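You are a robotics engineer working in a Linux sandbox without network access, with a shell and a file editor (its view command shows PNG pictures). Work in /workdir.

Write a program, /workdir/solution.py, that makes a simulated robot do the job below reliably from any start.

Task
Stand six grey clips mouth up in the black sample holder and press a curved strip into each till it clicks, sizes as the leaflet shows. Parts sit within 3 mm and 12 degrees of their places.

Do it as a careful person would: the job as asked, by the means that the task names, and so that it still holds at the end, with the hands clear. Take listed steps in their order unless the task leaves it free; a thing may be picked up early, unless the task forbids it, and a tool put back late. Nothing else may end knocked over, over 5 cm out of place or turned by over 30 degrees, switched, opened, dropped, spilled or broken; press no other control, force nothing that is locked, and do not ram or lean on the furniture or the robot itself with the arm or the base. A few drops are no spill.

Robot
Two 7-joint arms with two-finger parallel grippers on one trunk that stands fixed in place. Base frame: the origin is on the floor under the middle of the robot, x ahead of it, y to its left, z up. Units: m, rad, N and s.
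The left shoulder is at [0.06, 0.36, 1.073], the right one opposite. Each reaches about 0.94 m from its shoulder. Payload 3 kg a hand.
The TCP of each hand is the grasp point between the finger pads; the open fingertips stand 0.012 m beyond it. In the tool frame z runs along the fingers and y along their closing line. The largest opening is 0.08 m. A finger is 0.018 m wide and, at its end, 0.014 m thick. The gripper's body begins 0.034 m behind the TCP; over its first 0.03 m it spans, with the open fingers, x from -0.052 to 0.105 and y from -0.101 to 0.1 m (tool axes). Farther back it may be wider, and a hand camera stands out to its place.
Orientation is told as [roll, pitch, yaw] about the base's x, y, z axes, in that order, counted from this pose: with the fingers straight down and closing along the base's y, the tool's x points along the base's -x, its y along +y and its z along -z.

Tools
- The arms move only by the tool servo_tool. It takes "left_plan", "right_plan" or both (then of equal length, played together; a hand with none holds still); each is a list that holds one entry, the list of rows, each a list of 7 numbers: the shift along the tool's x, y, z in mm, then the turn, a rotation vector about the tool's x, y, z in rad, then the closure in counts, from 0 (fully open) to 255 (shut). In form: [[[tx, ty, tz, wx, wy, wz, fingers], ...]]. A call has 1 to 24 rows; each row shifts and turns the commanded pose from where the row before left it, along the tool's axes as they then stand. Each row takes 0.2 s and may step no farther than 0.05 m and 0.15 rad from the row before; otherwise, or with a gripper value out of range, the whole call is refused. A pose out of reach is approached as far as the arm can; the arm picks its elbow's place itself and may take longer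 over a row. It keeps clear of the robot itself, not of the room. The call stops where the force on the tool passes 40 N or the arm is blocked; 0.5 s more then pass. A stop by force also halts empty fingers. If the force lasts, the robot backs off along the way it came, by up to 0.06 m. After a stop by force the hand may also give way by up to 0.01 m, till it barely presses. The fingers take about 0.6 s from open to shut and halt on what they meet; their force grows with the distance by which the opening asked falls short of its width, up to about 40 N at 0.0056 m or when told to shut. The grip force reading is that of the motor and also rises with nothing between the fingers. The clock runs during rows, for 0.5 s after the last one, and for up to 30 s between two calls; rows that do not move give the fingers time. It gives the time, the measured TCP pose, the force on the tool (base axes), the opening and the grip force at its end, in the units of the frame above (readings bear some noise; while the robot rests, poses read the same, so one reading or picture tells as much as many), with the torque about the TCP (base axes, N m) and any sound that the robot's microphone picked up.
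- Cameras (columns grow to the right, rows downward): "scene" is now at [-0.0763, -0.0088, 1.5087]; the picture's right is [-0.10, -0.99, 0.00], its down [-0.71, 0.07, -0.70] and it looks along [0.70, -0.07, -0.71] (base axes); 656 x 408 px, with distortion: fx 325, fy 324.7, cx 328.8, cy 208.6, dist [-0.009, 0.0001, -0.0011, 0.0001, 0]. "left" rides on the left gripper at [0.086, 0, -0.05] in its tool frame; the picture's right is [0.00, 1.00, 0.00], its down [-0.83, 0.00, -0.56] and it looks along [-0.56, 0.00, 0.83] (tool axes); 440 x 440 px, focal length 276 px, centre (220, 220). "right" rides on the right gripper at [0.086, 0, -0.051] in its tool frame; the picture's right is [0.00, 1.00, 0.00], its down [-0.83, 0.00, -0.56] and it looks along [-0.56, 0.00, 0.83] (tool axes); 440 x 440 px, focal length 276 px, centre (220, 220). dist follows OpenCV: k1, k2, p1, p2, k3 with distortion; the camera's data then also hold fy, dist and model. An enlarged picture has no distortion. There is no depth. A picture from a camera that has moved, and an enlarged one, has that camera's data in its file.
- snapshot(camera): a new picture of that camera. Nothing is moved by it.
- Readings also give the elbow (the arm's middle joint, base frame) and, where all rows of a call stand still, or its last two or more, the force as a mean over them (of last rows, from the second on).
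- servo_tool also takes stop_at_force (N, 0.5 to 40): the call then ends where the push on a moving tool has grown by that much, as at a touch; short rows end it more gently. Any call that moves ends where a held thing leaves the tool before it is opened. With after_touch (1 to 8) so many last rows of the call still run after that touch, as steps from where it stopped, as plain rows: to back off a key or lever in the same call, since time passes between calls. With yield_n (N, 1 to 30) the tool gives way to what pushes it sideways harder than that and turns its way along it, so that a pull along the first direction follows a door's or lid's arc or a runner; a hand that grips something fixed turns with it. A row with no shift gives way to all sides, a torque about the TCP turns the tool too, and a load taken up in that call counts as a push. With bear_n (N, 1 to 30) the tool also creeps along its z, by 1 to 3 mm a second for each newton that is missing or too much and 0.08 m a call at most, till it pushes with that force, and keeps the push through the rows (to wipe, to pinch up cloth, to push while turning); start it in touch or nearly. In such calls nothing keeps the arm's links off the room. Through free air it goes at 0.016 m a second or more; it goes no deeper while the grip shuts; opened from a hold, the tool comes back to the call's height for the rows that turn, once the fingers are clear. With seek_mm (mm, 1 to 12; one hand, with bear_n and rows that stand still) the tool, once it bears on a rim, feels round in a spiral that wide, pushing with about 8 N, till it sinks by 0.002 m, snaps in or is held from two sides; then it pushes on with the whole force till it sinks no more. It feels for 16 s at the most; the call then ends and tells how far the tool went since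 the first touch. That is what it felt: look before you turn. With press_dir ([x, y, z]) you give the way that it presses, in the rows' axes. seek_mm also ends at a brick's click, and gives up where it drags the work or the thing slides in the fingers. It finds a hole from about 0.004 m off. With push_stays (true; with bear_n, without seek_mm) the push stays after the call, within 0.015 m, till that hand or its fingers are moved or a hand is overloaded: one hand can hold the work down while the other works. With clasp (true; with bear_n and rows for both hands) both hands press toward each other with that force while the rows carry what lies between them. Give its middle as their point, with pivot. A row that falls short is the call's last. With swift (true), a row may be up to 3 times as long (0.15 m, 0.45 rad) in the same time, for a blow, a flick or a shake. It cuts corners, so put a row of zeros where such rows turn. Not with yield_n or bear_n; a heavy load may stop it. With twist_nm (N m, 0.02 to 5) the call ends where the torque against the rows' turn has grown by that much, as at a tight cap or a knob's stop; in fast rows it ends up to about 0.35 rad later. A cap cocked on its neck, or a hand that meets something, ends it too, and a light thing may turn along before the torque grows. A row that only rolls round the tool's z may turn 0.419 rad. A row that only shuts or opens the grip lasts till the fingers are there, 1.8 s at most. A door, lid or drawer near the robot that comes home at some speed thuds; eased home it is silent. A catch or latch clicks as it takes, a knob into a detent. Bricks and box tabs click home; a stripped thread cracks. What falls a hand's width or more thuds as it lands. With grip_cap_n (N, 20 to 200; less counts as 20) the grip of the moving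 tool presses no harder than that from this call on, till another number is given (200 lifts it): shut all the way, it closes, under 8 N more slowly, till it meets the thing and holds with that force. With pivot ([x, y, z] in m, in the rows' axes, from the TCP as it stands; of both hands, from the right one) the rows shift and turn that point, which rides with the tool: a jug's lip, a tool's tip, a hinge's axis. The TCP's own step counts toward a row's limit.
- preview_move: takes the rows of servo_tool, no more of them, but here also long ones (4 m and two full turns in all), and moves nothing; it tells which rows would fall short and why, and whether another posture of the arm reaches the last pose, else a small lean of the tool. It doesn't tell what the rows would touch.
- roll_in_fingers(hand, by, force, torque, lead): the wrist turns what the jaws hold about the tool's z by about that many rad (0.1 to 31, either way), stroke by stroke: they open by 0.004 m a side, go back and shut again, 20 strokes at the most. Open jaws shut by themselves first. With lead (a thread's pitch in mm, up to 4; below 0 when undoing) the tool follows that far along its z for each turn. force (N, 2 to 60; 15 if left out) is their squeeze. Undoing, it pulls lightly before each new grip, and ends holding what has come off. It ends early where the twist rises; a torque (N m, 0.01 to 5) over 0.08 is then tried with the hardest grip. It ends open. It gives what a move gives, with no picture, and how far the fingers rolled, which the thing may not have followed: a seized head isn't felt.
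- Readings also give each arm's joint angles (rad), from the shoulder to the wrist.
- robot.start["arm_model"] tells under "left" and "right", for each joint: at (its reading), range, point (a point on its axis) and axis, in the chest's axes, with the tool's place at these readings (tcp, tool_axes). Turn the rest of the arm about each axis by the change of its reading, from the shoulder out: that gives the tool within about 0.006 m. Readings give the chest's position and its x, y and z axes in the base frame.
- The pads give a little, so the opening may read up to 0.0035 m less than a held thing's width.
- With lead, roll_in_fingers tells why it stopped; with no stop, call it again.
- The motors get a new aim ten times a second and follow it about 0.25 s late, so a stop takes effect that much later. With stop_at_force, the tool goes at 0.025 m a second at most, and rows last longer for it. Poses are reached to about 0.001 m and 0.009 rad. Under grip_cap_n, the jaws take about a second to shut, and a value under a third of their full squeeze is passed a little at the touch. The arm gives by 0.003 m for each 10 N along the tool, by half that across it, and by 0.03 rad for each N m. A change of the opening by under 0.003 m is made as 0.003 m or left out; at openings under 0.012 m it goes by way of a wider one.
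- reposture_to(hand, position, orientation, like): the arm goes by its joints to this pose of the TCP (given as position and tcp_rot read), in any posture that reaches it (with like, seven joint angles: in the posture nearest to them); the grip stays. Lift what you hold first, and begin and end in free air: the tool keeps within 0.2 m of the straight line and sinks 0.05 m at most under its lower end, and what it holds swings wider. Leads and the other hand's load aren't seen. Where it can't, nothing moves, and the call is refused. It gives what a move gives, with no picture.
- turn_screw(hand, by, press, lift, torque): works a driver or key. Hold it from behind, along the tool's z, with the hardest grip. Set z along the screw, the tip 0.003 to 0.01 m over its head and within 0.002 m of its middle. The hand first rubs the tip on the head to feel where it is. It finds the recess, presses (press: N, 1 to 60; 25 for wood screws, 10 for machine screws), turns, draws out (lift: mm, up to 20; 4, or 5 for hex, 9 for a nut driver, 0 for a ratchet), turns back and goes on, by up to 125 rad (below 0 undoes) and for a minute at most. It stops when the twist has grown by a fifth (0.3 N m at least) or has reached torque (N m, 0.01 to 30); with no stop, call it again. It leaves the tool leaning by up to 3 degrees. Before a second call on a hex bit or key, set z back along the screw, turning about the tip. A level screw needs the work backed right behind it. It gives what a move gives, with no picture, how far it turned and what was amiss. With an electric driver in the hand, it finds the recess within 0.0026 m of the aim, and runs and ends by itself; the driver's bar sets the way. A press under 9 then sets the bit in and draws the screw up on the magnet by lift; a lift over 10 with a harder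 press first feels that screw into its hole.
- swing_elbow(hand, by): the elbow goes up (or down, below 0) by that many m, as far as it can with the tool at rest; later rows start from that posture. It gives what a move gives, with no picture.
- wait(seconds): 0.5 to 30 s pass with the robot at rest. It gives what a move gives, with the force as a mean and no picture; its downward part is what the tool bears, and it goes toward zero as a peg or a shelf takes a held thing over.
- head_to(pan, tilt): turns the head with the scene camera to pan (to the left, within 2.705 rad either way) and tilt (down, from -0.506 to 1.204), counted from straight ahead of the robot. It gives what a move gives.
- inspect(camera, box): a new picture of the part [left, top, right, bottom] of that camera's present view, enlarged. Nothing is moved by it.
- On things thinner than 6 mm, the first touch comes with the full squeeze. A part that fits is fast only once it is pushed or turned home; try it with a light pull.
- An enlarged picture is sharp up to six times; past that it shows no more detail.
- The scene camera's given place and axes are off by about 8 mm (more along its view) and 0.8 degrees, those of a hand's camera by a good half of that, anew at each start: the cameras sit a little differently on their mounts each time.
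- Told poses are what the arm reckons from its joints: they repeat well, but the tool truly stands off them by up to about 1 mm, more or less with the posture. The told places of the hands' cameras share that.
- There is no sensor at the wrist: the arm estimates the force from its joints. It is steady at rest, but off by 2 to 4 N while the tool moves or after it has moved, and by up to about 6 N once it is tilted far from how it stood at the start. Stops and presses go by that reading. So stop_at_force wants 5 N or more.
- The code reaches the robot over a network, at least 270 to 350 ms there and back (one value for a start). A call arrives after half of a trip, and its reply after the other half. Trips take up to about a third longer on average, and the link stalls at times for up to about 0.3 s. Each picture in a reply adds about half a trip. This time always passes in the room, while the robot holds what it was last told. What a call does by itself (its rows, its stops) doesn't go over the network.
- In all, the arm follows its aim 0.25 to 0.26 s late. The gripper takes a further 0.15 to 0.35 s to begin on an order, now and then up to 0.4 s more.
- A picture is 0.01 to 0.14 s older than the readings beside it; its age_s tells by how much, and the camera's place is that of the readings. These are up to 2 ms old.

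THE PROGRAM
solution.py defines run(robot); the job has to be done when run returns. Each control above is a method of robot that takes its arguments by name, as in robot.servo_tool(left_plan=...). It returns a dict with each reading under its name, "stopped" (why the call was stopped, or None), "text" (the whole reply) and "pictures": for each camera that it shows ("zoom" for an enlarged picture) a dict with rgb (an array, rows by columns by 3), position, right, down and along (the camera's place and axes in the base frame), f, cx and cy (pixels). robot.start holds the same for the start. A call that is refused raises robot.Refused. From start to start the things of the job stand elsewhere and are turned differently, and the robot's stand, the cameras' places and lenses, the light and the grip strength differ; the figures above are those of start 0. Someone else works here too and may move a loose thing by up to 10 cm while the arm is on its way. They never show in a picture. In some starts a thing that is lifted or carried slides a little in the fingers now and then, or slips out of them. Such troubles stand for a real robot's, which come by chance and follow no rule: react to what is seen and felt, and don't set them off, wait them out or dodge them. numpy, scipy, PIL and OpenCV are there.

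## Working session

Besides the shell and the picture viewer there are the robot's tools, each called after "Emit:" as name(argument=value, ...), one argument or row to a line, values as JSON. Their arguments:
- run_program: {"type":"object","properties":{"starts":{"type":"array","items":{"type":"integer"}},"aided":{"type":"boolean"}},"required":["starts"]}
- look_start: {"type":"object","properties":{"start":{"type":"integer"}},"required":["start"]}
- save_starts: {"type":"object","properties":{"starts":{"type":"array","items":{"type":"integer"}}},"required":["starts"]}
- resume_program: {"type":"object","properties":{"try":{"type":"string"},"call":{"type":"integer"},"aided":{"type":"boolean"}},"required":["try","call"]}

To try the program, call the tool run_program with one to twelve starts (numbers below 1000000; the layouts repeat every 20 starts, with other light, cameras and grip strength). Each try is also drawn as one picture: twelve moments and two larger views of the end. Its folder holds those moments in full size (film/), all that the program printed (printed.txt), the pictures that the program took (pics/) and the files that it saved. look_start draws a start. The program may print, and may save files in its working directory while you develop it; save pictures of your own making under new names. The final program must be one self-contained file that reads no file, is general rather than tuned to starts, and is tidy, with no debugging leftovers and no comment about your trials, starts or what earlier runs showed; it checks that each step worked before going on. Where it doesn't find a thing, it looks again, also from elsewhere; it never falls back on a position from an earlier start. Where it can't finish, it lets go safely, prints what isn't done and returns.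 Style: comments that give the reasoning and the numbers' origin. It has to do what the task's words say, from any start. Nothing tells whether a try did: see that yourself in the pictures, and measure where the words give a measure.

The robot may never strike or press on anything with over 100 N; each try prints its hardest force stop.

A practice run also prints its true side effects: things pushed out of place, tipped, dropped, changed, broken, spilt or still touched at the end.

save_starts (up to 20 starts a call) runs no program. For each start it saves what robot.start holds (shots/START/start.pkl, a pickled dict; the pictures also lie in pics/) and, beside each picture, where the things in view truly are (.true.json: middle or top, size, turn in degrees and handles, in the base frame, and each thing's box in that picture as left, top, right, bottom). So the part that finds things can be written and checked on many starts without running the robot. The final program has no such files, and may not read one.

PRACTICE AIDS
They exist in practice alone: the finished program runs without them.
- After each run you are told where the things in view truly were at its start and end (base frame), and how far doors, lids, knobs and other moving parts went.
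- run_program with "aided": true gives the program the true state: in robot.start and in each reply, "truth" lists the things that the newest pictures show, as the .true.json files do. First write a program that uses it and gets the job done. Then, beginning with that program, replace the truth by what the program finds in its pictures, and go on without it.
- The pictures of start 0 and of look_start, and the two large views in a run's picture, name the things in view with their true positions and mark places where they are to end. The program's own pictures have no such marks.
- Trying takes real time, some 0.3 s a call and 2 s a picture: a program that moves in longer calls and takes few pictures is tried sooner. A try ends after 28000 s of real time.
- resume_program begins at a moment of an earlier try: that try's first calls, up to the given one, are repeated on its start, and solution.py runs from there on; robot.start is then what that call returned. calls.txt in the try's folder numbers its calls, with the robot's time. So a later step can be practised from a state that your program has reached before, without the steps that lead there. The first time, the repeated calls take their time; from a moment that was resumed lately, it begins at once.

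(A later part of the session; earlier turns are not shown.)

```bash
cd /workdir; sed -n '1560,1949p' solution.py
```

```text
        return min(map(self.bench.forearm_gap, tools)) > LEAST_GAP and self.arm.reaches(
            [waypoint for stance in stances for waypoint in (at_height(stance, over), stance, at_height(stance, over))])

    def free_grips(self, part, options, slack, goal=None):
        """The grips that have room at the part and at its goal and that the arm reaches, cheapest first."""
        obstacles, unreachable = self.bench.obstacles([part]), []
        queue = [(cost, index, False) for index, (cost, _) in enumerate(options)]
        heapq.heapify(queue)
        while queue:
            cost, index, judged = heapq.heappop(queue)
            grip = options[index][1]
            frames = [part.frame] if goal is None else [part.frame, goal]
            if not judged:
                gap = min(room_for(frame, grip, obstacles, slack * (frame is part.frame)) for frame in frames)
                if gap > LEAST_GAP:
                    heapq.heappush(queue, (cost + 3 * (2.5 - gap), index, True))
            elif not any(np.allclose(grip.tool[:3, :3], rotation) for rotation in unreachable):
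                unreachable.append(grip.tool[:3, :3])  # one grip of each direction is enough
                if self.reaches(*[frame @ grip.tool for frame in frames]):
                    yield grip

    def place_for(self, part, grip, up, next_grips=None):
        """A free place to rest the part with this side up, with room for the best of the next_grips of it there.

        Places near the part, a bounce (90 mm) from the table's open edges and with little turning of the wrist are
        preferred. The part's middle keeps 40 mm from the edges. All of it, also once it has toppled, keeps 8 mm from
        them and a finger's thickness from other things. A hand that hangs over the edge leaves a band of only 15 mm
        for that, hence the finer steps in x. Where the arm doesn't reach, the neighbours are passed over too.
        """
        bench, shape = self.bench, part.shape
        obstacles, things = bench.obstacles([part]), bench.things([part])
        model, topple = resting(shape, up, np.zeros(3)), toppling(shape, up)
        hull = np.vstack([shape.hull, placed(topple, shape.hull)])
        fall = max(OFF_TABLE - apply(model @ grip.tool, PAD_CORNERS)[:, 2].min(), 0)
        grips = [grip.closed_at(pose(fall * up) @ grip.tool)]
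        if next_grips:
            best = sorted(next_grips(Part(shape, model @ topple)), key=lambda option: option[0])[:1]
            grips += [each.closed_at(topple @ each.tool) for _, each in best]
        yaws = [stance_of(model @ each.tool)[3] for each in grips]
        low, high = bench.limits + [[40], [-40]]
        options = []
        for x, y, yaw in itertools.product(*map(np.arange, low, high, (11, 25)), range(-90, 181, 30)):
            spot, angle = bench.spot(x, y), bench.yaw + yaw - yaws[0]
            swing = abs(yaw) + abs(wrapped(yaws[-1] + angle))
            brink = max(90 - min([x, y] - bench.limits[0]), 0)
            options.append((np.linalg.norm(spot - part.middle) + 1.5 * swing + 2 * brink, x, y, angle))
        refusals = []
        for _, x, y, angle in sorted(options):
            place = pose(bench.spot(x, y), turn(z=angle)) @ model
            solid = placed(place, hull)
            if (clearance(solid, things, 13) < 12 or bench.inset(corners(solid)).min() < 8
                    or any(room_for(place, each, obstacles, slack=4) < 1.5 for each in grips)
                    or any(old == angle and np.hypot(x - old_x, y - old_y) < 70 for old_x, old_y, old in refusals)):
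                continue
            if self.reaches(*[place @ each.tool for each in grips]):
                return place
            refusals.append((x, y, angle))
        return None

    def nudge_for(self, part):
        """Two stances between which the shut fingertips push the part to where it is easier to grip; or None.

        Pushes that are blocked come last: they can still turn the part or wedge it out. One that did nothing
        is not tried again.
        """
        bench, options = self.bench, []
        obstacles, grips = bench.obstacles([part]), [grip for _, grip in carrying_grips(part)[::12]]
        least_inset = min(30, bench.inset(part.middle) - 1)  # near an edge or the leaflet it must get no nearer
        futile = [angle for angle, middle in self.pushes if np.linalg.norm(part.middle - middle) < 2]
        for angle in range(0, 360, 30):
            moved = pose(NUDGE * turn(z=angle)[:, 0]) @ part.frame
            solid = placed(raised(moved, 1), part.shape.hull)
            if angle not in futile and bench.inset(apply(moved, part.shape.middle)) > least_inset:
                blocked = clearance(solid, bench.things([part])) < -1
                room = np.mean([max(room_for(moved, grip, obstacles), -6) for grip in grips] or [0])
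                room += clearance(solid, bench.eaves(), LEAST_GAP)
                room += 0.05 * abs(apply(inverse(bench.holder), moved[:3, 3])[1])  # the lanes are open at their ends
                options += [(blocked, cost - 10 * room, angle, *ends) for cost, *ends in strokes(part, angle)]
        for _, _, angle, start, end in sorted(options, key=lambda option: option[:2]):
            way = [at_height(start, start[2] + HOVER), start, end, at_height(end, end[2] + HOVER)]
            first, last = (placed(tool_frame(stance), hand_solid(0)) for stance in (start, end))
            if (clearance(first, part.solid) > LEAST_GAP and clearance(last, part.solid) < -2
                    and all(clearance(placed(tool_frame(stance), hand_solid(0)), obstacles) > LEAST_GAP
                            for stance in subdivided(way, 8, 1)) and self.reaches(tool_frame(start))):
                self.pushes.append((angle, part.middle))
                return start, end
        return None

    def next_move(self, part, goal, slack):
        """(grip, place), where the place may be the goal; or None. slack is extra room round the fingers."""
        if clearance(part.solid, self.bench.eaves()) < LEAST_GAP:
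            return None
        for grip in self.free_grips(part, fitting_grips(part), slack, goal):
            return grip, goal
        tips = [(*tip, then) for then in (onward_grips, carrying_grips, None) for tip in tipping_grips(part)]
        carries = carrying_grips(part), offset_grips(part, self.bench)
        for up, options, next_grips in [*tips, *[(part.rest[1], each, onward_grips) for each in carries]]:
            for grip in itertools.islice(self.free_grips(part, options, slack), 4):
                if (place := self.place_for(part, grip, up, next_grips)) is not None:
                    return grip, place
        return None


# ---------------------------------------------------------------------------
# The job
# ---------------------------------------------------------------------------

MOST_PUSH = 38.0                    # N; the arm stops itself at 40
MOST_MOVES, MOST_FAILURES = 36, 15  # for one step; a part that has fallen badly takes four moves, and may fall again


def mouth_down(picture, frame):
    """Whether the clip at this frame is the other way up. While a clip lies flat, its two ends look alike."""
    as_known, turned_over = (evidence(edge_hits(CLIP, fit(CLIP, each, [picture], np.ones(6), (3, 2, 2)), [picture]))
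                             for each in (frame, turned(frame, CLIP.middle, (0, 180, 0))))
    return turned_over > as_known


class Job:
    def __init__(self, robot):
        self.robot, self.arm = robot, Arm(robot, 'right')
        self.bench = self.worker = self.planner = None
        self.unsure = True  # whether there may be parts that are not known

    def prepare(self):
        idle = Arm(self.robot, 'left')
        idle.go(np.array([400, 420, max(idle.aim[2], 1050), 0, 0, 0]))  # before its own shoulder, out of the way
        self.bench = find_bench(self.robot, self.arm)
        self.worker, self.planner = Worker(self.arm, self.bench), Planner(self.arm, self.bench)

    def look_at(self, index, height, radius, subjects):
        """A close picture over a socket. It is tied to the socket, which takes out the arm's and camera's errors."""
        socket = self.bench.socket(index)
        picture = self.arm.close_up(apply(socket, height * UP), radius, self.bench.things(subjects))
        blockers = picture.blockers
        picture.blockers = np.vstack([self.arm.fingers, solid_of(self.bench.parts)])
        picture = tied(picture, SOCKET, socket)
        if support(edge_hits(SOCKET, socket, [picture])) < SEEN:
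            raise Setback('the socket is not to be seen')
        picture.blockers = blockers
        return picture

    def feel_foot(self, index):
        """Stand the held part on the holder before or behind the socket, to learn how far it reaches below the hand."""
        bench, worker, part = self.bench, self.worker, self.worker.part
        places = [pose(bench.holder[:3, 0] * x) @ bench.goal(part.shape, index) for x in (-16, 14)]
        place = max(places, key=lambda place: min(worker.gap([stance_of(raised(place, 4) @ worker.grip.tool)]), 1))
        worker.travel(stance_of(raised(place, 12) @ worker.grip.tool))
        if worker.lower(22) > 21:
            raise Setback(f'the {part.shape.name} is not felt in the fingers')
        self.arm.shift(-1.5 * UP)  # the stop has backed off a little
        part.frame = worker.held_frame
        worker.note_held(raised(part.frame, bench.holder[2, 3] - part.bottom))

    def hover(self, index, target, subjects):
        """Bring the held part over its socket and see how it truly sits in the fingers. Gives the picture.

        A picture leaves open where along the line of sight the part is; the height found by touch settles that.
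        Between the pads it can only have slid or twisted about the closing line. If it has by much, it is not
        where the picture shows it well, so the whole is done again.
        """
        worker, part = self.worker, self.worker.part
        line, twist = worker.grip.pinch.line, part.shape.twist
        for _ in range(3):
            self.feel_foot(index)
            worker.travel(stance_of(target @ worker.grip.tool))
            part.frame = worker.held_frame
            bottom = part.bottom
            picture = self.look_at(index, bottom - self.bench.holder[2, 3], 21, [part, *subjects])
            guesses = [pose(x * self.bench.holder[:3, 0]) @ turned(part.frame, worker.grip.tool[:3, 3], angle * line)
                       for x in range(-6, 7, 3) for angle in range(-twist, twist + 1, 5)]
            spread = np.r_[np.full(3, 2.0), 0.4 * (1 - abs(line)) + (0.01 + twist / 5) * abs(line)]
            quality, part.frame = locate(part.shape, guesses, [picture], 4, spread, tries=6)
            if quality < GLIMPSED:
                raise Setback(f'the {part.shape.name} is not seen in the fingers')
            worker.note_held(slid(part.frame, part.frame[:3, 3], picture.eye, bottom - part.bottom))
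            if abs(difference(target, part.frame)).max() < 5:
                break
        return picture

    def seen_fitted(self, part, index, picture):
        """Whether the picture shows the part at its goal, within about the task's limits. Notes where exactly it is."""
        goal = self.bench.goal(part.shape, index)
        quality, frame = locate(part.shape, [goal], [picture], 3, [1, 1, 1, 3, 3, 3])
        part.frame = slid(frame, apply(frame, part.shape.middle), picture.eye, goal[2, 3] - frame[2, 3])
        error = abs(difference(goal, frame))
        return quality > SEEN and error[:3].max() < 3.5 and error[3:].max() < CLIP_LEAN

    def push_down(self, force):
        """Push harder step by step, up to this force or till a click is heard. Tells whether one is.

        The arm gives sideways under the push, by up to 4 mm. Each step takes that back, to keep the push straight.
        """
        arm, start = self.arm, self.arm.tool[:2, 3]
        for _ in range(16):
            if arm.force[2] > force or arm.shift([*(start - arm.tool[:2, 3]), -2], step=1.2) or arm.heard_snap:
                break
        return arm.heard_snap

    def leave_fitted(self, index):
        """Let go of the part at its goal. Tells whether it is seen to stay there.

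        A stop at a touch backs off by a millimetre. From there a clip with a strip in it can spring out of its socket,
        so it is first pushed to the floor again.
        """
        part = self.worker.part
        if part.shape is not CLIP:
            self.push_down(SEEK_PUSH)
        part.frame = self.bench.goal(part.shape, index)
        self.worker.release(25)
        picture = self.look_at(index, min(part.shape.middle[2], 16), min(part.shape.radius + 9, 30), [part])
        return self.seen_fitted(part, index, picture)

    def review(self):
        """Check that the fitted strips stand in their places. One not seen there from any side has come out."""
        bench = self.bench
        doubtful = bench.fitted_strips()
        for yaws in ((0, -35), (15, 45)):
            if doubtful:
                shapes = read_row(self.worker, bench.holder, [part.frame for part in doubtful], 4, yaws)
                doubtful = [part for part, shape in zip(doubtful, shapes) if shape is not STRIPS[part.socket // 2]]
        for part in doubtful:
            bench.lose_pair(part.socket)

    def stand_clip(self, index):
        """Measure the held clip, bare or with its strip, against its socket and stand it in there."""
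        worker, clip = self.worker, self.worker.part
        goal = self.bench.goal(clip.shape, index)
        for _ in range(4):
            picture = self.hover(index, raised(goal, SOCKET_HEIGHT + 4), [])
            if clip.shape is CLIP and mouth_down(picture, clip.frame):
                raise Setback('the clip is held mouth down')
            tool = raised(goal, SOCKET_HEIGHT + 2) @ worker.grip.tool
            self.arm.go(stance_of(tool))
            worker.align(tool, inverse(worker.grip.tool)[:3, 3], np.array([0.55, 0.55, 1.2]))
            if worker.sink(goal, 3):
                if not self.leave_fitted(index):
                    raise Setback('the clip does not stand as it should')
                clip.socket = index
                return
        raise Setback('the clip does not go into its socket')

    def enter_clip(self, mouth, roll):
        """Thread the held strip into the mouth (a frame). Tells whether it got down to the catch.

        The slot is only 0.3 mm wider than the strip, less than the arm's scatter. So the strip is rolled, one
        corner dips in and slides up to its guide, and then the other drops in. The clip's slotted face is 4 mm
        taller than the band across its back. The strip is laid against that face, which leads it past the band.
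        The steps are (towards the band, along the slot, over the mouth, roll); the catch is 10 mm down.
        """
        worker, arm = self.worker, self.arm

        def tool(x, y, z, angle=0):
            return mouth @ pose([x, y * np.sign(roll), z], turn(x=angle)) @ worker.grip.tool

        def feel(*steps):
            arm.follow([stance_of(tool(*step)) + trim for step in steps], step=1.5, stop_at_force=TOUCH + 2)
            return mouth[2, 3] - worker.held_frame[2, 3]

        start = tool(0.3, 1, 3, roll)
        arm.go(stance_of(start), step=4)
        worker.align(start, inverse(worker.grip.tool)[:3, 3], np.array([0.55, 0.55, 1]))
        trim = arm.aim - stance_of(start)
        if all(feel((0.3, before, -1.5, roll), (0.3, after, -1.5, roll), (0.3, after, -3.5, roll)) < 1.5
               for before, after in ((1, -1.5), (-1.5, -2.5))):
            return False
        feel((0.3, 0, -3.5), (-1, 0, -3.5))
        if feel((-1, 0, -8)) < 6 and feel((-2, 0, -3.5), (-2, 0, -8)) < 6:
            return False
        return feel((-0.3, 0, -8), (-0.3, 0, -18)) > 9.9

    def press_strip(self, index):
        """Thread the held strip into its clip and press it home. If need be, shift it or lead with the other corner."""
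        bench, worker = self.bench, self.worker
        strip, clip, socket = worker.part, bench.fitted(index, clip=True), bench.socket(index)
        for roll, offset in ((7, 0), (7, 0.5), (-7, 0), (-7, -0.5)):
            # From 9 mm over the clip, the strip's end is seen clear of the holder's back edge.
            picture = self.hover(index, raised(socket, CLIP.size[2] + 9), [clip])
            picture.blockers = np.vstack([picture.blockers, strip.solid])
            if not self.seen_fitted(clip, index, picture):
                bench.parts.remove(clip)
                raise Setback('the clip is no longer in its socket')
            mouth = pose(apply(clip.frame, [0, offset, CLIP.size[2]]), socket[:3, :3])
            if self.enter_clip(mouth, roll) and (self.arm.heard_snap or self.push_down(MOST_PUSH)):
                strip.socket = index  # it has clicked, so pulling at it again would lift the clip out
                if not self.leave_fitted(index):
                    self.review()
                return
            worker.check_load()
            self.arm.follow([at_height(self.arm.aim, self.arm.tool[2, 3] + 16)], step=3)
        raise Setback('the strip does not click into its clip')

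    def choose(self, shape, goal, failures):
        """(part, grip, place) of the next move. Parts in the way of the row go first, lying ones last.

        After repeated failures the fingers get more room, where that can be had. If no part can be gripped,
        one is pushed out of its corner, and all are looked for anew.
        """
        bench = self.bench
        row = placed(bench.holder, boxes((-16, 16, -120, 120, 4, 40)))
        parts = sorted(bench.loose(shape), key=lambda part: (part.rest[0], np.linalg.norm(part.middle - goal[:3, 3])))
        parts = [part for part in parts if clearance(part.solid, row) < 0] or parts
        for slack, part in itertools.product(sorted({1.5 * min(failures, 3), 0}, reverse=True), parts):
            if move := self.planner.next_move(part, goal, slack):
                return part, *move
        stances = next(filter(None, map(self.planner.nudge_for, parts)), None)
        bench.parts = [part for part in bench.parts if part not in parts]
        if not stances:
            raise Setback(f'no {shape.name} is found that the hand can take')
        self.worker.nudge(*stances)
        raise Setback('there was no room to grip it, so it has been pushed aside')

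    def advance(self, shape, index, failures):
        """Move one part a step towards this socket."""
        bench, worker, goal = self.bench, self.worker, self.bench.goal(shape, index)
        if self.unsure or not bench.loose(shape):
            survey(worker)
            self.unsure = False
        part, grip, place = self.choose(shape, goal, failures)
        try:
            worker.pick(part, grip)
            if place is not goal:
                worker.put(place)
                # A strip may have bounced or toppled; a clip that was gripped at an offset may still be askew.
                if shape is not CLIP or grip.spare:
                    bench.parts.remove(part)
                    self.unsure = True
            elif shape in STRIPS:
                self.press_strip(index)
            else:
                self.stand_clip(index)
        except (Setback, self.robot.Refused):
            self.let_go()
            if part.socket is None:
                bench.parts.remove(part)
            raise
        if not self.undone():
            self.review()

    def let_go(self):
        """Free the hand. What it holds goes back to its slot or to a free place; failing that, straight down."""
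        worker, arm, part = self.worker, self.arm, self.worker.part
        arm.follow([at_height(arm.aim, arm.tool[2, 3] + 15)], step=5)
        if worker.loaded and part.slot is not None:
            with contextlib.suppress(Setback, self.robot.Refused):
                worker.put_back()
        if worker.loaded:
            part.frame = worker.held_frame
            with contextlib.suppress(Setback, self.robot.Refused):
                if (place := self.planner.place_for(part, worker.grip, part.rest[1])) is not None:
                    worker.put(place)
        if worker.loaded:
            worker.lower(arm.tool[2, 3] - self.bench.height)
            worker.release()
        worker.part = worker.grip = None
        arm.set_opening(30)

    def undone(self):
        if self.bench is None:
            return STEPS
        return [(shape, index) for shape, index in self.bench.steps if not self.bench.fitted(index, shape is CLIP)]

    def work(self):
        moves, failures = collections.Counter(), collections.Counter()
        while self.undone() and moves[step := self.undone()[0]] < MOST_MOVES:
            moves[step] += 1
            try:
                self.advance(*step, failures[step])
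            except (Setback, self.robot.Refused) as trouble:
                print(f'Setback with the {step[0].name} for place {step[1] + 1}: {trouble}')
                failures[step] += 1
                self.unsure = True
                if failures[step] > MOST_FAILURES:
                    raise

    def withdraw(self):
        if self.bench:
            self.arm.follow([at_height(self.arm.aim, max(self.arm.aim[2], self.bench.height + 220))])


def run(robot):
    job = Job(robot)
    try:
        job.prepare()
        job.work()
    except (Setback, robot.Refused) as trouble:
        print('Stopped:', trouble)
    job.withdraw()
    for shape, index in job.undone():
        print(f'Not done: the {shape.name} at place {index + 1} from the left.')
```

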